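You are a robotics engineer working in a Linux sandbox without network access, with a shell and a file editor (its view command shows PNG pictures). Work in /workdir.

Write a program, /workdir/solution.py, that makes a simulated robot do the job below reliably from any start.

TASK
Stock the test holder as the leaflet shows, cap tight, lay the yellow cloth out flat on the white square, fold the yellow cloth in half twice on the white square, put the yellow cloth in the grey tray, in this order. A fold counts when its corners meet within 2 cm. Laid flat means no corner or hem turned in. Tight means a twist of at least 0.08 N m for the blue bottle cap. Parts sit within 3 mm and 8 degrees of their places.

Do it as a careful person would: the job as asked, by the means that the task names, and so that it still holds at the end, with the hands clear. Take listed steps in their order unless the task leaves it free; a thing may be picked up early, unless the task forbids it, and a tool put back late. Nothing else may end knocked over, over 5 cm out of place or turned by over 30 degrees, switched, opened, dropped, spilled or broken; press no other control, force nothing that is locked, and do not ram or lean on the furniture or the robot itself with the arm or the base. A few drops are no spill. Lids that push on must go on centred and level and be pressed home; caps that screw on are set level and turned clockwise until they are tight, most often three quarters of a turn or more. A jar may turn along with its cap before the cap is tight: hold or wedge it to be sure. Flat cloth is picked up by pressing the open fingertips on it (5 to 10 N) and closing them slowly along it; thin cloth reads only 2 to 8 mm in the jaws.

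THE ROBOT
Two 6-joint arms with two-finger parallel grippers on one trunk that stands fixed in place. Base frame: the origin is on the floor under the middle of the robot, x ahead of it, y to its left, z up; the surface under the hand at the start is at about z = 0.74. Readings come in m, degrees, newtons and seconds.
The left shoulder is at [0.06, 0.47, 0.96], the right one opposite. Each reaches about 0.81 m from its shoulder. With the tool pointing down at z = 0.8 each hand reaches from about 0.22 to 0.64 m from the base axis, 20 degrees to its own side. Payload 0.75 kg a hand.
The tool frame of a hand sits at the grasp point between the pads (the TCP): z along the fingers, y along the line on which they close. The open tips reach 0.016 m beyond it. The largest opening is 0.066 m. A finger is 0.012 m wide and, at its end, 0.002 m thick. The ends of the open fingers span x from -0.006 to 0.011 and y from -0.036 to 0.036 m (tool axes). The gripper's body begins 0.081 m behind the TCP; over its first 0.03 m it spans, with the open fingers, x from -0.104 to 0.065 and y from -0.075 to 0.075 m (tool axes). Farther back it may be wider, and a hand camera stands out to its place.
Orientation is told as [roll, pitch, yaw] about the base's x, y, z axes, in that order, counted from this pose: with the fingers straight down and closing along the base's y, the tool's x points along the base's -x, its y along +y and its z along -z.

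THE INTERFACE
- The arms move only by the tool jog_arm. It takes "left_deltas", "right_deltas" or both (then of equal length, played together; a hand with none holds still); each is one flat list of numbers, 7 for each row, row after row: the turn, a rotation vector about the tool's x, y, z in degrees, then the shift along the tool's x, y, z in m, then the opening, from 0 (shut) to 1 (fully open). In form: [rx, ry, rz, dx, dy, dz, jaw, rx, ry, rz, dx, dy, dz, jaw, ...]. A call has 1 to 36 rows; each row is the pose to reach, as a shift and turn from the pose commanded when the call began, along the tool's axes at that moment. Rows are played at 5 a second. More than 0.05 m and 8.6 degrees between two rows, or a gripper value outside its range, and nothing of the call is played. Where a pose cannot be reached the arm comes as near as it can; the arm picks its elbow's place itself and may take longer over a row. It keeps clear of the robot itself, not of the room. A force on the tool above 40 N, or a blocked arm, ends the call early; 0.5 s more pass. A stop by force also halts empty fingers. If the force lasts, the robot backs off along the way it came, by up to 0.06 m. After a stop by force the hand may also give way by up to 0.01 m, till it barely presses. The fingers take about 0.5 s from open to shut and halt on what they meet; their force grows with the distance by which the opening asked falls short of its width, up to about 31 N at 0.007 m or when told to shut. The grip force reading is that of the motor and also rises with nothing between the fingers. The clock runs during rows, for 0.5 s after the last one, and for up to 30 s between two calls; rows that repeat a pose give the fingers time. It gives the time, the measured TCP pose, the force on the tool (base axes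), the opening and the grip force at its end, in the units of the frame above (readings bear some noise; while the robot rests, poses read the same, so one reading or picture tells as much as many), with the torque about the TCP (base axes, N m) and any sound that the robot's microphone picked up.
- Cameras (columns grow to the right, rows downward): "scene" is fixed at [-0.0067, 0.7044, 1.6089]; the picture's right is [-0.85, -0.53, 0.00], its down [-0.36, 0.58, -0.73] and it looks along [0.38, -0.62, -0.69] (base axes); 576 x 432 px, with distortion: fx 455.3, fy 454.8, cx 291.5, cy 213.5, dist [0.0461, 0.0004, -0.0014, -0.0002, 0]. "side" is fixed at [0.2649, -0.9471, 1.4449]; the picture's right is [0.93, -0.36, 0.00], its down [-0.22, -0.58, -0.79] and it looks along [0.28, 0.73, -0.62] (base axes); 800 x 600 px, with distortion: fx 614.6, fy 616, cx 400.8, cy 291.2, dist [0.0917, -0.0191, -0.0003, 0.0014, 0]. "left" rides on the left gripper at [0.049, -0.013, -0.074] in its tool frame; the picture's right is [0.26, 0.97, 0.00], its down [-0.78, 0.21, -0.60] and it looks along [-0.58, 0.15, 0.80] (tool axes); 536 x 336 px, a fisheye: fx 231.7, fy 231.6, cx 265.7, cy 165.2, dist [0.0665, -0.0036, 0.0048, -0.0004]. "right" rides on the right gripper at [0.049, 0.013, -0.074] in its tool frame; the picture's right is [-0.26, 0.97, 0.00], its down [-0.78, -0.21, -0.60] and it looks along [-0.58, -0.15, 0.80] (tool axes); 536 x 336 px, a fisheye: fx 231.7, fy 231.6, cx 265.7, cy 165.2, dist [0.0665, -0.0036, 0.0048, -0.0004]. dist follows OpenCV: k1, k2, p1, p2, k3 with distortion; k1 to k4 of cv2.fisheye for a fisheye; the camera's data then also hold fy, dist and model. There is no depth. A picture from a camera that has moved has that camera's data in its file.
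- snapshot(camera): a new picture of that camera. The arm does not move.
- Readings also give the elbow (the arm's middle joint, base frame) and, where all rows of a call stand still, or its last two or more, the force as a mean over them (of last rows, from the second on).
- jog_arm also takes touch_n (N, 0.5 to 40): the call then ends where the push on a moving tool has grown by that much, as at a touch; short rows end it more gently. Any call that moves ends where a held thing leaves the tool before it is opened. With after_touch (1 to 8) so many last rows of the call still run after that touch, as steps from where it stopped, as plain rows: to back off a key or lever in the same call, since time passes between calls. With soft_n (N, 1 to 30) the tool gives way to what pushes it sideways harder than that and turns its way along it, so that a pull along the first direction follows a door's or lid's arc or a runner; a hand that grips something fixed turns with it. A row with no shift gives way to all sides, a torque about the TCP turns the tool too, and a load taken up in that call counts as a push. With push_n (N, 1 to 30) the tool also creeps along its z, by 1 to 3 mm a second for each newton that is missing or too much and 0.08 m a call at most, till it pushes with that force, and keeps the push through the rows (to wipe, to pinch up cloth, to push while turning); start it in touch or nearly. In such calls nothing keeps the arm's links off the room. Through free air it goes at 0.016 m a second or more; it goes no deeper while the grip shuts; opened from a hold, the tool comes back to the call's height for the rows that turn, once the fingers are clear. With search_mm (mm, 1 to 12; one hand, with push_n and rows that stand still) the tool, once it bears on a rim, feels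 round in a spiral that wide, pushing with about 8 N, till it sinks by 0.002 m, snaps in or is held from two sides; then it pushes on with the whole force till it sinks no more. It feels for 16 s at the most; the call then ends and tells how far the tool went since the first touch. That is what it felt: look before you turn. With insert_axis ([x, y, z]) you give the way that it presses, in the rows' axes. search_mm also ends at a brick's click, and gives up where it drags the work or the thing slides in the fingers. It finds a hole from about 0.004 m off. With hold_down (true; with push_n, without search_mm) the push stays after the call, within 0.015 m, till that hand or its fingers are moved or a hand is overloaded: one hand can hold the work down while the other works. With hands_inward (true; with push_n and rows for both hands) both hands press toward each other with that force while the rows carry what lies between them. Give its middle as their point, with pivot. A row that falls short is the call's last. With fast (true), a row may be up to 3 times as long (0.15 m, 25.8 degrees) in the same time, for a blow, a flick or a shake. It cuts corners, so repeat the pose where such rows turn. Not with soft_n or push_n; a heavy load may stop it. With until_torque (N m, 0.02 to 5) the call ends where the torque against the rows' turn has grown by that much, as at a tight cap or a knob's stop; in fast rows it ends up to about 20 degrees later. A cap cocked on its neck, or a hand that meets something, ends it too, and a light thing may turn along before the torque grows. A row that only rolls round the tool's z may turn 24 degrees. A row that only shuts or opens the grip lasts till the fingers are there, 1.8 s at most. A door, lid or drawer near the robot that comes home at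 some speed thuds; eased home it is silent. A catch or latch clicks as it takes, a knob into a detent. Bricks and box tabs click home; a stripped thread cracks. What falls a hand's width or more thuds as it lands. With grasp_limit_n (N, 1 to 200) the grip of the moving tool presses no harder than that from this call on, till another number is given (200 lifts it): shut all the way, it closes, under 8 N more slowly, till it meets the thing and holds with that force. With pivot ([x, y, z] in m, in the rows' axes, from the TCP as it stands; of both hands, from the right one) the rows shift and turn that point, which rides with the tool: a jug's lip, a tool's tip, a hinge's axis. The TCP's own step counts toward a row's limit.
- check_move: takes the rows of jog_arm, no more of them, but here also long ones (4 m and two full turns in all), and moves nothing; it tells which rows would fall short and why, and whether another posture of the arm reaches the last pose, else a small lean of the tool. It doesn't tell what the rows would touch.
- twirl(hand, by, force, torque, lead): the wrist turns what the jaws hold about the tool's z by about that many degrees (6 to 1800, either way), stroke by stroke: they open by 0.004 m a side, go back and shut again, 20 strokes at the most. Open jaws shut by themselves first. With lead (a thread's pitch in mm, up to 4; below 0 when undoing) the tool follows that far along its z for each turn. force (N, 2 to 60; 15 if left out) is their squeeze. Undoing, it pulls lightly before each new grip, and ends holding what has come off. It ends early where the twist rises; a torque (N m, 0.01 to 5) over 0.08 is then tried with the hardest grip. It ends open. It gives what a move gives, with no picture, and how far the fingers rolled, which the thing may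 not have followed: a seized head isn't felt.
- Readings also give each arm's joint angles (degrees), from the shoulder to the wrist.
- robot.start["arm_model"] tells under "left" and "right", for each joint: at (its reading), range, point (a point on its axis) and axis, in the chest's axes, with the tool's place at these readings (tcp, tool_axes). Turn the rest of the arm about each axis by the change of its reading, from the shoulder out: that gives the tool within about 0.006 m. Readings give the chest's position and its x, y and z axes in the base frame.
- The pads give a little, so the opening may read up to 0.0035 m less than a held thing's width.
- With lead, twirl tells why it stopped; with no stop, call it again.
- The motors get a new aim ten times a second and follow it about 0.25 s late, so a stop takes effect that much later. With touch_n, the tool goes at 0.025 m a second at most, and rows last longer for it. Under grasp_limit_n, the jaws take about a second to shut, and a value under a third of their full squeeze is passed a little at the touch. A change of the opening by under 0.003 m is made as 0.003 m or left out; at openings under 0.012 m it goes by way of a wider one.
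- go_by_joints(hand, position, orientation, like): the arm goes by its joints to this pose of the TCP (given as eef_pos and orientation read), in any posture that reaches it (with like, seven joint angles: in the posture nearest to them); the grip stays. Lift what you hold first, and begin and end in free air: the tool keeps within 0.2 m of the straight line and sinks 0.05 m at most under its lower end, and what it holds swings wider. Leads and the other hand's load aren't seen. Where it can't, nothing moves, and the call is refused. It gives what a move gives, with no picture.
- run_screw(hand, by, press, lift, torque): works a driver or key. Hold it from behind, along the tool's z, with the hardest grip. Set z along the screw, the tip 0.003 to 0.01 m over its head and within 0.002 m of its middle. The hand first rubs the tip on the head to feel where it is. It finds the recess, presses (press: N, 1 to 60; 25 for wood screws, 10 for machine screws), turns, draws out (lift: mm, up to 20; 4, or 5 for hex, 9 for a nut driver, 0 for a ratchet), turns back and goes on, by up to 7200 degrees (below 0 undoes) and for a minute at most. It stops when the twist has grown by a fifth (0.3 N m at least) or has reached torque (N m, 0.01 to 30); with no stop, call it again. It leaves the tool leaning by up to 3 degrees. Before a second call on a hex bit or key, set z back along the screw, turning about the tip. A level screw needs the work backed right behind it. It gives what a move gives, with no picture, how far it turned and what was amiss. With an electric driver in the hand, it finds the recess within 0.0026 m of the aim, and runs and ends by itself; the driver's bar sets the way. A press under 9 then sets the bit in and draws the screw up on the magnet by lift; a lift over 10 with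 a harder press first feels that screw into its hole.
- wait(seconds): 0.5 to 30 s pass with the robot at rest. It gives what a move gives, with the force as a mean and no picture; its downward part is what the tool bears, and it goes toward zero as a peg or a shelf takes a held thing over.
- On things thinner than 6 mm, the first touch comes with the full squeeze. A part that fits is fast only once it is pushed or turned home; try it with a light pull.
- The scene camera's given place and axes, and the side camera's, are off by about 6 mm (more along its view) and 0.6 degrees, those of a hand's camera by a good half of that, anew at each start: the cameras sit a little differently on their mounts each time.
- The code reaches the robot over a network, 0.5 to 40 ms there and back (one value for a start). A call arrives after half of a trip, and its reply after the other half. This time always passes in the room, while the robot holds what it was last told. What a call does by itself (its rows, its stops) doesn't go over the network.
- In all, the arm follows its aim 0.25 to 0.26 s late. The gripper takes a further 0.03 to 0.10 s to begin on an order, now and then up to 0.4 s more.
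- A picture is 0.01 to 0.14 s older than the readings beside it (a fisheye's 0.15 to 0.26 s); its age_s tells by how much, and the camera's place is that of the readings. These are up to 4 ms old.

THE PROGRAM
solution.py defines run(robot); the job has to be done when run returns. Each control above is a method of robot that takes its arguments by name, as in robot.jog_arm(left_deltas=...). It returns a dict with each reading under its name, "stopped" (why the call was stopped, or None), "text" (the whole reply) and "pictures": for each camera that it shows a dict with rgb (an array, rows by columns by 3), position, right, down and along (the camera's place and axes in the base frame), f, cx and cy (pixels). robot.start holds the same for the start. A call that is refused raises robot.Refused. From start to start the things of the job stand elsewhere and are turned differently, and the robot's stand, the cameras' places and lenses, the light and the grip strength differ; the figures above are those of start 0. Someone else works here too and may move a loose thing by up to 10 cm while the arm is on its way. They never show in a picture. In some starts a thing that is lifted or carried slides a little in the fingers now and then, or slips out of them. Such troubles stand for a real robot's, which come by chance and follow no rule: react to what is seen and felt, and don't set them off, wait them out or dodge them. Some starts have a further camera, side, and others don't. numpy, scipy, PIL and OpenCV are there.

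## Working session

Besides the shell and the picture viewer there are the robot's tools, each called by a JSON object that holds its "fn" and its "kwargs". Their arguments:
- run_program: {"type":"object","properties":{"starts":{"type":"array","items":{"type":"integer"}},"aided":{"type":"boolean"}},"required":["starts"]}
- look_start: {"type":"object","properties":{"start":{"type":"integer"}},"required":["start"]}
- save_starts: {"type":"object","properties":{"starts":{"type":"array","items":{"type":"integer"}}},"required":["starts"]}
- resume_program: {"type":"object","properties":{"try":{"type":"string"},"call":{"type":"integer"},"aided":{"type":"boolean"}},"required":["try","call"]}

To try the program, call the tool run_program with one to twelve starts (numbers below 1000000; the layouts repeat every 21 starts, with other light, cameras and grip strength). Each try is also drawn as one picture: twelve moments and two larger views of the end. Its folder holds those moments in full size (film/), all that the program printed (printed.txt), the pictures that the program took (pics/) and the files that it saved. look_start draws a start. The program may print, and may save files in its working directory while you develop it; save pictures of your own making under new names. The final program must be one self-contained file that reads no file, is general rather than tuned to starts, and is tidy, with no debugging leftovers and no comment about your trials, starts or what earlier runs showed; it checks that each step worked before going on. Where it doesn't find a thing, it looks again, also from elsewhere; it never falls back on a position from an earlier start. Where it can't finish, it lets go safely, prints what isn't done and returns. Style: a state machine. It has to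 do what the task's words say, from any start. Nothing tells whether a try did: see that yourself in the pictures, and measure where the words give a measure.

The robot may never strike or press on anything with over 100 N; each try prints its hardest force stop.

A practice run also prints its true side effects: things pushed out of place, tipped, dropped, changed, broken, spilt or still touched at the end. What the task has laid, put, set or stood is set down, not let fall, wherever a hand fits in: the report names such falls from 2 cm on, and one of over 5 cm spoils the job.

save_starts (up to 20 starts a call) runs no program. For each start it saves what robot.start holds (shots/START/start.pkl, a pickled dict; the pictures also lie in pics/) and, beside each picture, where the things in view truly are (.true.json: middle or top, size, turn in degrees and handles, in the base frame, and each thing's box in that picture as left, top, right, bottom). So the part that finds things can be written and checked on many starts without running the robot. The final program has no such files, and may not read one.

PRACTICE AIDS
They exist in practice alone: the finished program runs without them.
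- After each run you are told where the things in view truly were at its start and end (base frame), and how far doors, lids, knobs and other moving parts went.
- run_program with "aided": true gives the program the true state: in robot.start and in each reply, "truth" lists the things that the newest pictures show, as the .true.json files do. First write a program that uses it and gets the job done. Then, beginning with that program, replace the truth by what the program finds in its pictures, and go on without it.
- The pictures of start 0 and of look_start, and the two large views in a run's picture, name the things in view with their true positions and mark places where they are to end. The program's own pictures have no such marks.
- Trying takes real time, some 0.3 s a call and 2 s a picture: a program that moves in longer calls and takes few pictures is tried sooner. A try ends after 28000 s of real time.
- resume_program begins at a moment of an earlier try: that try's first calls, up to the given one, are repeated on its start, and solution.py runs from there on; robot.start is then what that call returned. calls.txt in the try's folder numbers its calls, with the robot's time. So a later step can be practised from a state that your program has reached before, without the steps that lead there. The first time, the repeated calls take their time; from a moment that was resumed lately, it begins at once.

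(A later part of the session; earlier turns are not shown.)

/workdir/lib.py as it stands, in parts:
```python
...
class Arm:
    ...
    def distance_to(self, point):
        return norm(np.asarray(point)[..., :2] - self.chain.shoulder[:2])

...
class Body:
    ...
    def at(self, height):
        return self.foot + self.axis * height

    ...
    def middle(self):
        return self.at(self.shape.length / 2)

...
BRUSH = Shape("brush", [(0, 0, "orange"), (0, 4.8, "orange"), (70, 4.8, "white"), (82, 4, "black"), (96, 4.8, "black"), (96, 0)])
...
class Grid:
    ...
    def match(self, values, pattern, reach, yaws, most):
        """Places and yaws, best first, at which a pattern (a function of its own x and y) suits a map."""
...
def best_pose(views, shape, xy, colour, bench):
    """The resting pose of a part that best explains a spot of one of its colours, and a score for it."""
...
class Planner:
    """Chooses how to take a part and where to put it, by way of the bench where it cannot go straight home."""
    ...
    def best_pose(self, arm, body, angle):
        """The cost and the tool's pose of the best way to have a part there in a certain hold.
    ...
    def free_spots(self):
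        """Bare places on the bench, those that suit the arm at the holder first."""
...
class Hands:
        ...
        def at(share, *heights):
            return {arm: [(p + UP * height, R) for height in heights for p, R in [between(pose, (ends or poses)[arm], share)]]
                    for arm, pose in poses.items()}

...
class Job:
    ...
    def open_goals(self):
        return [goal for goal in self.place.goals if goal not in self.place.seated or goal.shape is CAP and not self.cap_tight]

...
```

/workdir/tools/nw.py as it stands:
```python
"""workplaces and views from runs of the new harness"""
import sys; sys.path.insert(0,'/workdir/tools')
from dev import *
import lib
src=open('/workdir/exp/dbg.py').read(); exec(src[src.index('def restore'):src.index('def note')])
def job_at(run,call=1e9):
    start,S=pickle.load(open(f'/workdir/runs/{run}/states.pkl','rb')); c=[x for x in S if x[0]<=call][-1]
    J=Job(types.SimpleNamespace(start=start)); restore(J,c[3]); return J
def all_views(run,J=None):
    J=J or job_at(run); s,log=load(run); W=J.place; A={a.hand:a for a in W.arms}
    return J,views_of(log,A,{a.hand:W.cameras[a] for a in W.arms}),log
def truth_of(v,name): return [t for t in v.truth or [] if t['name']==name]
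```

```bash
cd /workdir && sed -n '/^def colour_fit/,/^def any_pose/p' src/e_scene.py; sed -n '/^def any_pose/,/^def large_patches/p' src/e_scene.py;  sed -n '/^def find_resting/,/^def skyline/p' src/e_scene.py; sed -n '/^class Tray/,/^class /p' src/e_scene.py
```

```text
def colour_fit(views, bodies, floor=None, hiders=()):
    """For several poses of one shape: how well the pictures show its colours there and, given the height
    of the bench, bare bench round it."""
    points, normals, colours = bodies[0].shape.skin()
    frames, feet = np.array([frame_around(body.axis) for body in bodies]), np.array([body.foot for body in bodies])
    points, normals = points @ frames.swapaxes(1, 2) + feet[:, None], normals @ frames.swapaxes(1, 2)
    if floor is not None:
        ends = np.array([[body.at(0.0), body.at(body.shape.length)] for body in bodies])
        ring = circle(12)
        end = ends[np.arange(len(ends))[:, None], np.argmax(ring @ ends.swapaxes(1, 2), 2)]
        points = np.hstack([points, at_height(end + ring * (bodies[0].shape.radius + 0.007), floor)])
        normals = np.hstack([normals, np.broadcast_to(ring * 0.9 + UP * 0.1, (len(bodies), 12, 3))])
        colours = np.r_[colours, ["bench"] * 12]
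    names = sorted(set(colours))
    agree, weights = np.zeros((2, len(names), len(bodies)))
    for view in views:
        uv = view.pixels(points)
        seen = in_sight(view, points.reshape(-1, 3), hiders).reshape(uv.shape[:2]) if hiders else view.sees(points, uv)
        weight = seen * ramp(np.sum(normals * unit(view.t - points), -1), 0.15, 0.8)
        rgb = view.colours(uv)
        for k, name in enumerate(names):
            mine = colours == name
            agree[k] += np.sum(weight[:, mine] * likeness(name, rgb[:, mine]), 1)
            weights[k] += np.sum(weight[:, mine], 1)
    shares = (agree + 0.3) / (weights + 0.5)
    return np.exp(np.log(0.05 + 0.95 * shares).mean(0))


def settle(views, body, others=(), wide=0.004):
    """A resting part fitted to the pictures, and how well its edges agree."""
    freedoms = shifts(*np.diag([wide, wide, 0.0015 if len(views) > 2 else 0.0002])) + turns(UP * 6)
    return fit_body(views, body, body.middle, freedoms, others)


def best_pose(views, shape, xy, colour, bench):
    """The resting pose of a part that best explains a spot of one of its colours, and a score for it."""
    points, _, colours = shape.skin()
    marks = points[colours == colour, 2] - shape.length / 2
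    nudges = 0.004 * np.array(list(itertools.product((-1, 0, 1), (-1, 0, 1), [0])))
    results = [(0.0, None)]
    for axes in ([UP], [-UP], circle(24)):
        poses = [resting(shape, at_height(xy, 0.0) - axis * mark + nudge, bench, axis) for axis in axes
                 for mark in np.linspace(marks.min(), marks.max(), 3) for nudge in (nudges[4:5] if len(axes) > 1 else nudges)]
        scores = colour_fit(views, poses, bench)
        if scores.max() > 0.3:
            best = poses[np.argmax(scores)]
            if len(axes) > 1:
                poses = [resting(shape, best.middle + best.axis * slide + nudge * 0.6, bench, about("z", turn) @ best.axis)
                         for slide in np.linspace(-0.25, 0.25, 9) * shape.length for turn in (-6, 0, 6) for nudge in nudges[::2]]
                best = poses[np.argmax(colour_fit(views, poses, bench))]
            clearest = sorted(views, key=lambda view: -colour_fit([view], [best], bench)[0])[:4]
            body, met = settle(clearest, best)
            results.append((met * colour_fit(clearest, [body], bench)[0], body))
    return max(results, key=lambda pair: pair[0])


def any_pose(views, shape, spot, colour, others):
def any_pose(views, shape, spot, colour, others):
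    """The pose, however tilted, in which a part best explains a spot of one of its colours, and a score for it."""
    points, _, colours = shape.skin()
    marks = points[colours == colour, 2]
    axes = [toward(heading) * np.sin(np.radians(tilt)) + UP * np.cos(np.radians(tilt))
            for tilt in range(0, 181, 18) for heading in np.linspace(0, 360, 2 + int(22 * np.sin(np.radians(tilt))))[1:]]
    poses = [Body(shape, spot - axis * mark, axis) for axis in axes for mark in np.linspace(marks.min(), marks.max(), 4)]
    random, starts, results = np.random.default_rng(0), [], []
    for k in np.argsort(-colour_fit(views, poses)):
        if len(starts) < 5 and all(angle_between(poses[k].axis, start.axis) > 40 for start in starts):
            starts.append(poses[k])
    for body in starts:
        for size in (1.0, 0.7, 0.4):
            changes = zip(random.normal(0, 0.004 * size, (80, 3)), unit(body.axis + random.normal(0, 0.007 * size / shape.length, (80, 3))))
            poses = [body] + [Body(shape, body.middle + shift - axis * shape.length / 2, axis) for shift, axis in changes]
            body = poses[np.argmax(colour_fit(views, poses))]
        for _ in range(2):
            freedoms = shifts(*np.eye(3) * 0.003) + turns(*frame_around(body.axis).T[:2] * 0.3 / shape.length)
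            body, met = fit_body(views, body, body.middle, freedoms, others)
        results.append((met * colour_fit(views, [body], hiders=others)[0], body))
    return max(results, key=lambda pair: pair[0])


def large_patches(mask, area, grid=BENCH_GRID):
def find_resting(views, bench, free, shape):
    """Scored poses in which a part may stand, either way up, or lie on the bench."""
    colour, heights = {BOTTLE: ("blue", (0.033, 0.02)), CAP: ("blue", (0.012,)), LOUPE: ("black", (0.012,)),
                       BRUSH: ("orange", (0.006,)), CELL: ("yellow", (0.045, 0.008))}[shape]
    return [best_pose(nearest_views(views, spot, 6), shape, spot, colour, bench)
            for height in heights for _, spot in colour_spots(views, shape, colour, bench + height, free)]


def find_strayed(views, bench, free, shape, parts, tubes):
    """Scored poses in which a part may have come to rest on or against something, away from the known parts."""
    colour = {BOTTLE: "blue", CAP: "blue", LOUPE: "black", BRUSH: "orange", CELL: "green"}[shape]
    spots = [spot for height in np.arange(0.006, 0.06, 0.008) for spot in colour_spots(views, shape, colour, bench + height, free)]
    chosen = []
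    for _, spot in sorted(spots, key=lambda pair: -pair[0]):
        if all(norm(spot - other) > 0.03 for other in chosen) and all(part.distance(spot) > 0.005 for part in parts):
            chosen.append(spot)
    found = [any_pose(nearest_views(views, spot, 6), shape, spot, colour, parts + tubes) for spot in chosen[:4]]
    return [(0.85 * score, body) for score, body in found if all(part.distance(body.middle) > 0.002 for part in parts)]


def skyline(views, bench, grid=BENCH_GRID):
class Tray(Fixture):
    """The grey tray."""

    HALF, WALL, HEIGHT, FLOOR = 0.0875, 0.004, 0.022, 0.003
    REACH, YAWS, FLIPS = 0.15, range(-45, 45, 5), [0]

    @classmethod
    def pattern(cls, x, y):
        out = np.maximum(x, y) - cls.HALF
        return (out < 0) * 1.0 - ((out > 0.003) & (out < 0.015))

    def lines(self, view, others):
        points, tangents = self.border(self.HALF - self.WALL / 2, self.HALF - self.WALL / 2, self.HEIGHT)
        seen = view.sees(points)
        return [(points[seen], tangents[seen], self.WALL)]

    def distance(self, X):
        x, y, z = np.moveaxis(self.own(X), -1, 0)
        off = np.abs(np.maximum(np.abs(x), np.abs(y)) - self.HALF + self.WALL / 2) - self.WALL / 2
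        return np.maximum(off, z - self.HEIGHT)


class Holder(Fixture):
```

```bash
cd /workdir && python3 - <<'E'
import re,glob,collections
d=collections.defaultdict(list)
for f in glob.glob('/workdir/runs/045_*/out.txt'):
    for l in open(f):
        m=re.match(r' +sits (\w+) ([\d.]+) ([\d.]+)',l)
        if m: d[m[1]].append((float(m[3]),float(m[2])))
for k,v in d.items():
    v=sorted(v); print(k,len(v),' '.join(f'{c:.2f}/{m:.1f}' for c,m in v if 0.2<c<0.68), 'max',v[-1][0])
E
grep -h -A2 -E "^[0-9]+ [0-9.]+ cap " runs/045_*/out.txt | grep gripped | awk '{print $NF}' | sort | uniq -c | tr '\n' ' '; echo; grep -h -A3 -E "^[0-9]+ [0-9.]+ brush " runs/045_*/out.txt | grep -v -E "^--|pick " | cut -c1-90 | paste - - - | tr -s ' ' | cut -c1-190
```

```text
bottle 52 0.21/0.3 0.21/0.4 0.22/0.4 0.22/0.5 max 0.98
cap 51  max 0.99
loupe 51 0.23/0.4 0.24/0.5 0.25/0.4 0.25/0.4 0.25/0.4 0.25/0.4 0.25/0.5 0.25/0.5 0.25/0.5 0.25/0.5 0.25/0.5 0.25/0.5 0.25/0.5 0.25/0.6 0.25/0.6 0.26/0.5 0.26/0.5 0.52/0.4 0.62/0.5 max 0.95
brush 48  max 0.92
cell 140 0.29/0.8 0.33/0.8 0.33/0.8 0.37/0.5 0.37/0.8 0.37/0.9 0.39/0.8 0.41/0.8 0.42/0.8 0.47/0.7 0.47/0.8 0.53/0.7 0.57/0.8 0.58/0.7 0.58/0.8 0.61/0.6 0.62/0.7 0.62/0.7 0.62/0.8 0.62/0.8 0.63/0.7 0.63/0.8 0.66/0.8 max 0.78
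      1 0.022       2 0.0228       1 0.0231       1 0.0234       1 0.0235       1 0.0236       4 0.0237       7 0.0238       1 0.024       2 0.0241       1 0.0242 
164 210.1 brush right [535, -133, 750] [410, -140, 750] lean [0, 0] askew 0	 gripped [0.681 0.158 2.535] 0.0084	 hold 0.71 [ 1.606 0.542 -2.374] 1.3
179 232.4 brush right [410, -140, 750] direct lean [45, 45] askew 0	 gripped [-0.532 -0.377 -1.554] 0.0086	 hold 0.41 [0.932 0.07 1.969] 0.8
245 293.8 brush left [661, 133, 743] [350, 160, 743] lean [36, 35] askew 34	FAULT 253 [('l', 'stopped in row 2 (left hand): the force on the tool changed by as much')	333 399.0 brush left [6
 gripped [ 2.584 -1.758 4.328] 0.0084	set down: the brush has slipped out of the fingers	441 516.1 brush left [661, 134, 743] [350, 160, 743] lean [36, 35] askew 20
 gripped [2.868 0.095 2.364] 0.0092	 hold 0.19 [ 0.154 -0.203 1.037] 0.0	457 546.9 brush right [350, 160, 743] direct lean [35, 55] askew 0
 gripped [1.38 0.972 1.278] 0.0087	 hold 0.44 [0.028 0.357 0.035] 0.6	164 211.6 brush right [637, -98, 746] direct lean [45, 45] askew 0
 gripped [ 0.759 -0.9 0.191] 0.0086	 hold 0.45 [-0.354 -0.026 -0.661] 0.5	165 230.0 brush left [646, 86, 744] [380, 10, 744] lean [46, 45] askew 0
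 gripped [ 0.241 0.392 -0.355] 0.0085	 hold 0.62 [-0.952 -0.616 -1.908] 0.8	179 254.5 brush right [380, 10, 744] direct lean [36, 55] askew 0
 gripped [-1.532 1.579 0.033] 0.0083	 hold 0.56 [-0.568 0.609 0.167] 0.8	168 251.5 brush right [625, -129, 748] direct lean [35, 55] askew 0
 gripped [-0.026 -0.204 0.759] 0.0086	 hold 0.5 [-0.648 0.289 2.823] 0.7	166 216.5 brush left [662, 159, 745] [350, 130, 746] lean [36, 35] askew 0
 gripped [ 0.455 0.976 -0.888] 0.0085	 hold 0.53 [0.173 0.839 1.691] 0.7	180 247.3 brush right [350, 130, 746] direct lean [35, 55] askew 0
 gripped [-0.163 -0.057 -0.446] 0.0087	 hold 0.52 [0.157 0.49 2.61 ] 0.7	194 265.7 brush right [531, -179, 748] direct lean [35, 55] askew 0
 gripped [ 1.128 -0.64 -0.788] 0.0086	 hold 0.46 [1.3 0.748 2.861] 2.4	163 204.9 brush right [664, -97, 743] direct lean [36, 55] askew 20
 gripped [3.039 2.246 5.666] 0.0	231 277.8 brush right [668, -98, 744] direct lean [46, 45] askew 20	 gripped [1.224 0.381 1.685] 0.0084
 hold 0.13 [-0.619 0.259 -0.233] 0.0	147 183.0 brush right [656, -113, 745] direct lean [45, 45] askew 35	 gripped [ 3.18 -0.928 3.692] 0.0086
 hold 0.44 [-1.763 0.324 1.162] 0.4		
```

```bash
cd /workdir && cat > /tmp/a.py <<'E'
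import sys; sys.path.insert(0,'/workdir/tools')
from nw import *
for run,call in (('045_start8',225),('045_start18',230),('045_start2',330)):
    J=job_at(run,call); W=J.place; part=[b for b in W.loose if b.shape is BRUSH][0]; goal=J.open_goals()[0]
    print(run,part.foot,part.at(.096),[b.middle[:2] for b in W.loose if b is not part])
    for spare in (True,False):
        P=Planner(W,part,goal,spare)
        for arm in W.arms:
            print(spare,arm.hand,round(arm.distance_to(part.middle),3),[(a,round(P.best_pose(arm,part,a)[0],1)) for a in P.ANGLES if abs(abs(a)-90)<56 and P.best_pose(arm,part,a)[0]<99])
    print('spots',len(P.free_spots()[0]))
E
python3 /tmp/a.py
```

```text
045_start8 [0.64 0.1  0.75] [0.59 0.01 0.75] [array([ 0.51, -0.21]), array([ 0.63, -0.28]), array([ 0.59, -0.11])]
True left 0.694 []
True right 0.766 []
False left 0.694 []
False right 0.766 []
spots 95
045_start18 [ 0.68 -0.12  0.74] [ 0.66 -0.21  0.74] [array([ 0.58, -0.15]), array([ 0.6 , -0.19]), array([ 0.66, -0.24])]
True left 0.88 []
True right 0.68 []
False left 0.88 []
False right 0.68 []
spots 94
045_start2 [ 0.52 -0.45  0.74] [ 0.55 -0.54  0.74] [array([ 0.68, -0.44]), array([ 0.73, -0.37]), array([ 0.65, -0.21])]
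True left 1.072 []
True right 0.473 []
False left 1.072 []
False right 0.473 []
spots 93
```

```bash
cd /workdir; wc -l src/*.py; ls tools exp; cat src/a_geometry.py src/b_arm.py
```

```text
   175 src/a_geometry.py
   299 src/b_arm.py
   237 src/c_views.py
   199 src/d_shapes.py
   317 src/e_scene.py
   242 src/f_room.py
   130 src/g_parts.py
   226 src/h_stock.py
   618 src/i_cloth.py
   210 src/j_job.py
  2653 total
exp:
c1.py
c10.py
c2.py
c3.py
c4.py
c5.py
c6.py
c7.py
c8.py
c9.py
c9a.py
cl0.py
dbg.py
e1.py
e2.py
e3.py
e4.py
e5.py
e6.py
old_cloth.txt
par.txt
rec.py
ses.py
stop.txt

tools:
build.py
calls.py
cl.py
clog.py
cv.py
dev.py
ed.py
ex.sh
fitkin.py
geo.py
go.sh
holds.py
holdtest.py
kin.py
mock.py
mont.py
nw.py
plans.py
plot.py
sfm.py
sh.py
sn.py
stiff.py
track.py
ws.py
zoom.py
import contextlib
import functools
import itertools

import cv2
import numpy as np
from scipy import ndimage, optimize, sparse

cv2.setNumThreads(1)

HANDS = ("left", "right")
UP = np.array([0.0, 0.0, 1.0])
TOOL_DOWN = np.diag([-1.0, 1.0, -1.0])


class Failed(Exception):
    """A step that did not work out."""


class Moved(Failed):
    """Something is not where it was last seen."""


class NoWay(Failed):
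    """A step cannot be planned."""


class Blocked(Failed):
    """One arm is in the way of the other."""


# ---------------------------------------------------------------- geometry

def norm(v):
    return np.linalg.norm(v, axis=-1)


def unit(v):
    v = np.asarray(v, float)
    return v / (norm(v)[..., None] + 1e-12)


def skew(v):
    x, y, z = np.moveaxis(np.asarray(v, float), -1, 0)
    o = np.zeros_like(x)
    return np.stack([np.stack([o, -z, y], -1), np.stack([z, o, -x], -1), np.stack([-y, x, o], -1)], -2)


def rotation(vector):
    return cv2.Rodrigues(np.asarray(vector, float).reshape(3, 1))[0]


def turn_of(R):
    """The rotation vector of a rotation matrix."""
    v = np.array([R[2, 1] - R[1, 2], R[0, 2] - R[2, 0], R[1, 0] - R[0, 1]]) / 2
    s, c = norm(v), (np.trace(R) - 1) / 2
    if c < -0.99:
        return cv2.Rodrigues(R)[0].ravel()
    return v * (np.arctan2(s, c) / s if s > 1e-12 else 1.0)


def about(axis, degrees):
    return rotation(np.eye(3)["xyz".index(axis)] * np.radians(degrees))


def nearest_rotation(M):
    u, _, vt = np.linalg.svd(M)
    return u @ vt


def tool_axes(heading, lean=0.0, roll=0.0):
    """Fingers down, leaning out by `lean` toward `heading`, rolled about themselves (degrees)."""
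    return about("z", heading) @ about("y", -lean) @ about("z", roll) @ TOOL_DOWN


def from_angles(angles):
    return about("z", angles[2]) @ about("y", angles[1]) @ about("x", angles[0]) @ TOOL_DOWN


def to_angles(R):
    M = R @ TOOL_DOWN
    return np.degrees([np.arctan2(M[2, 1], M[2, 2]), -np.arcsin(np.clip(M[2, 0], -1, 1)), np.arctan2(M[1, 0], M[0, 0])])


def between(first, second, share):
    """The pose some share of the way from one pose to another."""
    (p0, R0), (p1, R1) = first, second
    return p0 + (p1 - p0) * share, rotation(turn_of(R1 @ R0.T) * share) @ R0


def heading_of(v):
    return float(np.degrees(np.arctan2(v[1], v[0])))


def toward(heading):
    return np.array([np.cos(np.radians(heading)), np.sin(np.radians(heading)), 0.0])


def wrap(degrees):
    return (degrees + 180) % 360 - 180


def angle_between(a, b):
    return float(np.degrees(np.arccos(np.clip(unit(a) @ unit(b), -1, 1))))


def at_height(xy, z):
    xy = np.asarray(xy, float)[..., :2]
    return np.concatenate([xy, np.broadcast_to(z, xy.shape[:-1])[..., None]], -1)


def ramp(value, low, high):
    """0 at `low`, 1 at `high`, straight in between."""
    return np.clip((value - low) / (high - low), 0, 1)


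def frame_around(axis):
    """Three axes, as columns, of which the third is the given one."""
    side = unit(np.cross(UP, axis)) if abs(axis[2]) < 0.9 else unit(np.cross(axis, [1.0, 0.0, 0.0]))
    return np.stack([side, np.cross(axis, side), axis], 1)


def circle(count):
    angles = np.arange(count) * 2 * np.pi / count
    return np.stack([np.cos(angles), np.sin(angles), 0 * angles], 1)


def sample(image, uv):
    """Bilinear values of an image at pixel positions of any shape."""
    flat = np.nan_to_num(np.asarray(uv, np.float32).reshape(-1, 2), nan=-9.0)
    count = len(flat)
    grid = np.resize(flat, (count // 1000 + 1, 1000, 2)) if count else np.zeros((1, 1, 2), np.float32)
    values = cv2.remap(image, grid, None, cv2.INTER_LINEAR, borderMode=cv2.BORDER_CONSTANT, borderValue=0)
    return values.reshape((-1,) + image.shape[2:])[:count].reshape(np.shape(uv)[:-1] + image.shape[2:])


class Lens:
    """Maps between directions in a camera's own axes and its pixels."""

    def __init__(self, picture):
        self.focal = np.array([picture["f"], picture.get("fy", picture["f"])])
        self.centre = np.array([picture["cx"], picture["cy"]])
        self.k = np.r_[picture.get("dist", []), np.zeros(5)][:5]
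        self.fisheye = picture.get("model") == "fisheye"

    def distort(self, xy):
        k, (x, y) = self.k, np.moveaxis(xy, -1, 0)
        r2 = np.minimum(x * x + y * y, 2.0)
        s = 1 + r2 * (k[0] + r2 * (k[1] + r2 * k[4]))
        return np.stack([x * s + 2 * k[2] * x * y + k[3] * (r2 + 2 * x * x),
                         y * s + k[2] * (r2 + 2 * y * y) + 2 * k[3] * x * y], -1)

    def spread(self, angle):
        k, a2 = self.k, np.minimum(angle * angle, 2.5)
        return angle * (1 + a2 * (k[0] + a2 * (k[1] + a2 * (k[2] + a2 * k[3]))))

    def pixels(self, X):
        if self.fisheye:
            r = np.hypot(X[..., 0], X[..., 1]) + 1e-12
            xy = X[..., :2] * (self.spread(np.arctan2(r, X[..., 2])) / r)[..., None]
        else:
            xy = self.distort(X[..., :2] / np.maximum(X[..., 2:], 1e-3))
        return xy * self.focal + self.centre

    def directions(self, uv):
        xy = (np.asarray(uv, float) - self.centre) / self.focal
        if self.fisheye:
            r, angles = norm(xy) + 1e-12, np.linspace(0, 1.6, 800)
            angle = np.interp(r, self.spread(angles), angles)
            return np.concatenate([xy * (np.sin(angle) / r)[..., None], np.cos(angle)[..., None]], -1)
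        ideal = xy.copy()
        for _ in range(8):
            ideal += xy - self.distort(ideal)
        return unit(at_height(ideal, 1.0))


# ---------------------------------------------------------------- arms

# A finger at some places along the tool's z: its span in x, and its inner and outer face beyond the opening.
FINGER = 0.001 * np.array([[-80, -24, 24, 7.0, 26.0], [-52, -28, 29, 6.5, 26.0], [-36, -21, 20, 5.0, 23.5],
                           [10, -2.5, 9, 0.5, 4.0], [16, -0.5, 8, 0.0, 2.0]]).T


HAND_BALLS = 0.001 * np.array([[3, 0, 0, 25], [0, 0, -45, 45], [0, -50, -90, 36], [0, 50, -90, 36], [0, 0, -100, 45],
                               [48, 0, -85, 32], [-80, 0, -105, 38], [-80, 0, -135, 38]])


def finger_distance(X, opening):
    """Roughly how far points, in tool axes, lie from the fingers."""
    x, y, z = X[..., 0], np.abs(X[..., 1]) - opening / 2, X[..., 2]
    low, high, inner, outer = (np.interp(z, FINGER[0], column) for column in FINGER[1:])
    return np.maximum.reduce([low - x, x - high, inner - y, y - outer, z - FINGER[0, -1]])


def hand_points(opening):
    """Points all over a hand, in tool axes, and the room that each should keep."""
    fingers = [[x, side * (y + opening / 2), z] for z in (0.016, 0.01, 0.002, -0.008, -0.02, -0.036, -0.052, -0.07)
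               for low, high, *faces in [[np.interp(z, FINGER[0], column) for column in FINGER[1:]]]
               for x in np.linspace(low, high, 4) for y in faces for side in (-1, 1)]
    blocks = [((-25, 25), range(-75, 76, 25), (-78, -103)), ((40, 65), (-25, 0, 25), (-80, -100)),
              ((-108, -85, -60), (-28, 0, 28), (-98, -140)), ((-38, 0, 38), (-38, 0, 38), (-140, -200))]
    body = 0.001 * np.array([point for block in blocks for point in itertools.product(*block)])
    return np.vstack([fingers, body]), np.r_[np.zeros(len(fingers)), np.full(len(body), 0.008)]


class Chain:
    """The kinematics of one arm, as its motors tell them."""

    USED = [0, 1, 3, 4, 5, 6]
    MASSES = np.array([0.79, 0.32, 0.41, 0.12, 0.6])

    def __init__(self, model, chest, chest_axes):
        self.zero = np.radians(np.array(model["at"])[self.USED])
        self.limits = np.radians(np.array(model["range"])[self.USED])
        self.points = np.array(model["point"])[self.USED] @ chest_axes + chest
        self.axes = unit(np.array(model["axis"])[self.USED] @ chest_axes)
        self.tcp = np.array(model["tcp"]) @ chest_axes + chest
        self.tool = nearest_rotation((np.array(model["tool_axes"]) @ chest_axes).T)
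        self.shoulder = self.points[1]

    def frames(self, q):
        R, t, axes, points = np.eye(3), np.zeros(3), np.empty((6, 3)), np.empty((6, 3))
        for j in range(6):
            axes[j], points[j] = R @ self.axes[j], R @ self.points[j] + t
            R = R @ rotation(self.axes[j] * (q[j] - self.zero[j]))
            t = points[j] - R @ self.points[j]
        return R @ self.tcp + t, R @ self.tool, axes, points

    def pose(self, q):
        return self.frames(q)[:2]

    def jacobian(self, q, point=None):
        p, _, axes, points = self.frames(q)
        return np.vstack([np.cross(axes, (p if point is None else point) - points).T, axes.T])

    def posture(self, p, R):
        """Joint angles with the elbow up and the wrist bent down that come near a pose."""
        wrist = p - R[:, 2] * norm(self.tcp - self.points[4])
        span = wrist - self.shoulder
        upper, fore = self.points[2] - self.shoulder, self.points[4] - self.points[2]
        a, b, c = norm(upper), norm(fore), norm(span)
        if not abs(a - b) + 0.1 < c < a + b - 0.002:
            return None
        out = unit(at_height(upper + fore, 0.0))
        slope = lambda v: np.arctan2(v[2], v @ out)
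        upper_slope = np.arcsin(span[2] / c) + np.arccos((a * a + c * c - b * b) / (2 * a * c))
        fore_slope = np.arcsin(span[2] / c) - np.arccos((b * b + c * c - a * a) / (2 * b * c))
        q = self.zero.copy()
        q[0] += np.radians(wrap(heading_of(span) - heading_of(out))) * np.sign(self.axes[0, 2])
        q[1] += slope(upper) - upper_slope
        q[2] += slope(fore) - fore_slope - (slope(upper) - upper_slope)
        q[3:] = 0.0
        _, straight, axes, _ = self.frames(q)
        forward, across = straight[:, 2], axes[4]
        bend = np.cross(forward, R[:, 2])
        q[4] = np.arctan2(norm(bend), forward @ R[:, 2])
        q[3] = np.arctan2(np.cross(across, bend) @ axes[3], across @ bend)
        _, unrolled, axes, _ = self.frames(q)
        q[5] = np.arctan2(np.cross(unrolled[:, 0], R[:, 0]) @ axes[5], unrolled[:, 0] @ R[:, 0])
        return q

    def weight_torque(self, q):
        _, R, axes, points = self.frames(q)
        middles = np.vstack([(points[1:5] + points[2:6]) / 2, points[5] + R @ [-0.015, 0.0, 0.01]])
        return np.array([axes[j] @ np.cross(middles[j - 1:] - points[j], -9.81 * UP).T @ self.MASSES[j - 1:]
                         for j in (1, 2)])


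class Arm:
    """One arm. Poses are true poses: the calibrated joint offsets, sag and friction are allowed for."""

    STEP, STEP_DEGREES = 0.04, 7.5
    MAX_OPENING = 0.066
    GIVE = np.radians([0.55, 0.3, 0.25, 1.2, 1.2, 5.7])

    def __init__(self, robot, hand):
        start = robot.start
        self.robot, self.hand = robot, hand
        self.chain = Chain(start["arm_model"][hand], np.array(start["chest position"]), np.array(start["chest axes"]))
        self.offsets = np.zeros(6)
        self.jaw = 1.0
        self.read(start, astray=True)

    def read(self, reply, astray=False):
        """Take in a reply; `astray` tells that the call has left the commanded pose unknown."""
        self.reply = reply
        self.opening, self.squeeze = reply[self.hand + "_opening"], reply[self.hand + "_gripper_force"]
        self.force = np.array(reply.get(self.hand + "_mean force", reply[self.hand + "_wrist_force"]))
        q = np.radians(np.array(reply[self.hand + "_joint angles"])[Chain.USED])
        p, R = self.chain.pose(q)
        weights = np.array([1, 1, 1, 0.15, 0.15, 0.15])
        J = self.chain.jacobian(q) * weights[:, None]
        miss = np.r_[reply[self.hand + "_eef_pos"] - p, turn_of(from_angles(reply[self.hand + "_orientation"]) @ R.T)] * weights
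        self.q = q + np.linalg.solve(J.T @ J + 0.15 ** 2 * np.eye(6), J.T @ miss)
        if astray or reply.get("stopped"):
            self.command, self.astray = self.q - self.lag(self.q, 0), True

    def check_stop(self):
        """A call may end because something left the fingers; any other stop is a fault."""
        if self.reply["stopped"] and "left the tool" not in self.reply["stopped"]:
            raise Failed(f"an arm was {self.reply['stopped']}")

    @property
    def pose(self):
        return self.chain.pose(self.q + self.offsets)

    def joints_for(self, p, R, margin=3.0):
        """Motor angles for a true pose, or None where it is out of reach."""
        q = self.chain.posture(np.asarray(p, float), R)
        if q is None:
            return None
        q = q - self.offsets
        low, high = np.maximum(self.chain.limits[:, 0], np.radians([-180, -180, 11, -123, 7, -180])), self.chain.limits[:, 1]
        return q if min((q - low).min(), (high - q).min(), np.radians(123) - q[3]) > np.radians(margin) else None

    def strain(self, q):
        """A cost for postures near the ends of the arm's range."""
        elbow, twist, bend, roll = np.abs(np.degrees(q[2:]))
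        return ramp(elbow, 45, 14) + ramp(bend, 30, 10) + 0.4 * ramp(twist, 20, 120) + 0.3 * ramp(roll, 0, 180) ** 2

    def bulk(self, q):
        """Balls that cover the arm from the elbow on: their middles and radii."""
        p, R, _, joints = self.chain.frames(q + self.offsets)
        links = np.vstack([np.linspace(joints[2], joints[4], 9), np.linspace(joints[4], p - R[:, 2] * 0.13, 4)])
        return np.vstack([p + HAND_BALLS[:, :3] @ R.T, links]), np.r_[HAND_BALLS[:, 3], np.full(len(links), 0.05)]

    def gap_to(self, other, q, other_q):
        """The room between two arms at some motor angles."""
        (mine, my_radii), (theirs, their_radii) = self.bulk(q), other.bulk(other_q)
        return (norm(mine[:, None] - theirs) - my_radii[:, None] - their_radii).min()

    def heading_to(self, point):
        return heading_of(np.asarray(point)[:2] - self.chain.shoulder[:2])

    def distance_to(self, point):
        return norm(np.asarray(point)[..., :2] - self.chain.shoulder[:2])

    def lag(self, q, direction):
        """How far the joints rest from their command after moving in a direction (-1 to 1 for each)."""
        shoulder, elbow = self.chain.weight_torque(q)
        sag = np.array([0.0, 0.171 * shoulder, 0.163 * elbow, 0.0, 0.03, 0.0])
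        friction = np.array([0.26, 0.101 * abs(shoulder), 0.40, 0.10, 0.08, 0.32])
        return np.radians(sag - friction * direction)

    def commands_for(self, path):
        """Joint commands that lead along a path of motor angles."""
        commands, before, middle = [], self.q, self.lag(self.q, 0)
        direction = np.clip((self.q - self.command - middle) / (self.lag(self.q, 1) - middle), -1, 1)
        for q in path:
            direction = np.clip(direction + (q - before) / np.radians(0.06), -1, 1)
            commands.append(q - self.lag(q, direction))
            before = q
        return commands

    def command_to_push(self, q, force):
        """The joint command with which the tool, held up at some motor angles, pushes with a force."""
        torque = np.asarray(force) @ self.chain.jacobian(q)[:3]
        return q - self.lag(q, np.clip(torque / 0.3, -1, 1)) + self.GIVE * torque

    def swing(self, q):
        """Go by the joints, through free air; the commanded pose is known afterwards."""
        command = q - self.lag(q, np.clip((q - self.q) / np.radians(0.06), -1, 1))
        p, R = self.chain.pose(command)
        try:
            reply = self.robot.go_by_joints(hand=self.hand, position=p.tolist(), orientation=to_angles(R).tolist(),
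                                            like=np.insert(np.degrees(command), 2, 0.0).tolist())
        except self.robot.Refused as refusal:
            raise Failed(f"the {self.hand} arm finds no way ({refusal})")
        self.command, self.astray = command, False
        self.read(reply)

    def rows_for(self, commands, jaws):
        p0, R0 = self.chain.pose(self.command)
        rows = []
        for command, jaw in zip(commands, jaws):
            p, R = self.chain.pose(command)
            rows += [*np.degrees(turn_of(R0.T @ R)), *(R0.T @ (p - p0)), jaw]
        return [round(float(v), 6) for v in rows]

    def rows_needed(self, poses, step, start=None):
        """How many rows each straight line through some poses takes."""
        poses = [start or self.pose] + list(poses)
        return [int(np.ceil(max(norm(p1 - p0) / step, np.degrees(norm(turn_of(R1 @ R0.T))) / self.STEP_DEGREES, 1e-6)))
                for (p0, R0), (p1, R1) in zip(poses, poses[1:])]

    def path_through(self, poses, counts=None, start=None):
        """Motor angles along straight lines through true poses, or None where one is out of reach."""
        counts = self.rows_needed(poses, self.STEP, start) if counts is None else counts
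        path = [self.joints_for(*between(first, second, (k + 1) / count), margin=-2.0)
                for first, second, count in zip([start or self.pose] + list(poses), poses, counts) for k in range(count)]
        if any(q is None for q in path) or np.abs(np.diff([path[0]] + path, axis=0)).max() > 0.6:
            return None
        return path

    def move(self, poses, **options):
        return move({self: poses}, **options)

    def shift(self, vector, **options):
        p, R = self.pose
        return self.move([(p + vector, R)], **options)

    def bear(self, q, force):
        """Push with a force on what holds the tool up at some motor angles; without force, come to rest there."""
        return play({self: [self.command_to_push(q, force)]})

    def roll(self, degrees):
        """Turn the last joint alone, clockwise as seen from the wrist. Gives the twist that it then reads."""
        count = int(np.ceil(abs(degrees) / 20))
        commands = [self.command + np.eye(6)[5] * np.radians(degrees) * (k + 1) / count for k in range(count)]
        reply = self.robot.jog_arm(**{self.hand + "_deltas": self.rows_for(commands, [self.jaw] * count)})
        self.command = commands[-1]
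        self.read(reply)
        return -np.array(reply[self.hand + "_torque"]) @ self.pose[1][:, 2]

    def aim(self, own, goal, within=0.0004):
        """Bring a point that rides with the tool over a goal, by the wrist alone, whose joints stick least."""
        for _ in range(3):
            p, R = self.pose
            miss = (goal - p - R @ own)[:2]
            if norm(miss) < within:
                break
            J = self.chain.jacobian(self.q + self.offsets, p + R @ own)[:2, 3:5]
            change = np.zeros(6)
            change[3:5] = np.linalg.solve(J.T @ J + 0.015 ** 2 * np.eye(2), J.T @ miss)
            slack = self.commands_for([self.q + change])[0] - self.command
            play({self: [self.command + np.where(change * slack > change ** 2, slack, change) * (change != 0)]})

    def grip(self, opening, rows=1, **options):
        """Set the fingers to an opening in metres, evenly over some rows."""
        jaws = np.linspace(self.jaw, np.clip(opening / self.MAX_OPENING, 0, 1), rows + 1)[1:]
        deltas = [v for jaw in jaws for v in [0.0] * 6 + [float(jaw)]]
        self.jaw = float(jaws[-1])
        self.read(self.robot.jog_arm(**{self.hand + "_deltas": deltas}, **options), astray="push_n" in options)

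    def press(self, force, rows=3, **options):
        """Creep straight down until the tool pushes with a force."""
        self.grip(self.jaw * self.MAX_OPENING, rows, push_n=force, **options)

    def pause(self, seconds=0.5):
        self.read(self.robot.wait(seconds=seconds))


def play(commands, opening=None, **options):
    """Run joint commands of one arm, or of both side by side; tells whether nothing stopped them."""
    arms = list(commands)
    given = np.array([[arm.command] + list(commands[arm]) for arm in arms]).swapaxes(0, 1)
    rows = []
    for before, after in zip(given, given[1:]):
        count = max(arm.rows_needed([arm.chain.pose(b)], 0.045, arm.chain.pose(a))[0] for arm, a, b in zip(arms, before, after))
        rows += [before + (after - before) * (k + 1) / count for k in range(count)]
    jaws = [np.linspace(arm.jaw, arm.jaw if opening is None else min(opening / arm.MAX_OPENING, 1), len(rows) + 1)[1:] for arm in arms]
    for k in range(0, len(rows), 36):
        part = np.array(rows[k:k + 36])
        reply = arms[0].robot.jog_arm(**{arm.hand + "_deltas": arm.rows_for(part[:, n], jaws[n][k:k + 36])
                                         for n, arm in enumerate(arms)}, **options)
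        for n, arm in enumerate(arms):
            arm.command, arm.jaw = part[-1, n], float(jaws[n][k:k + 36][-1])
            arm.read(reply, astray="push_n" in options)
        if reply["stopped"]:
            return False
    return True


def move(ways, step=Arm.STEP, rest=0, **options):
    """Lead one hand, or both side by side, along straight lines through true poses."""
    counts = np.max([arm.rows_needed(poses, step) for arm, poses in ways.items()], axis=0)
    commands = {}
    for arm, poses in ways.items():
        path = arm.path_through(poses, counts)
        if path is None:
            raise Failed(f"the {arm.hand} hand has no straight way to {np.round(poses[-1][0], 3)}")
        commands[arm] = arm.commands_for(path + path[-1:] * rest)
    return play(commands, **options)
```

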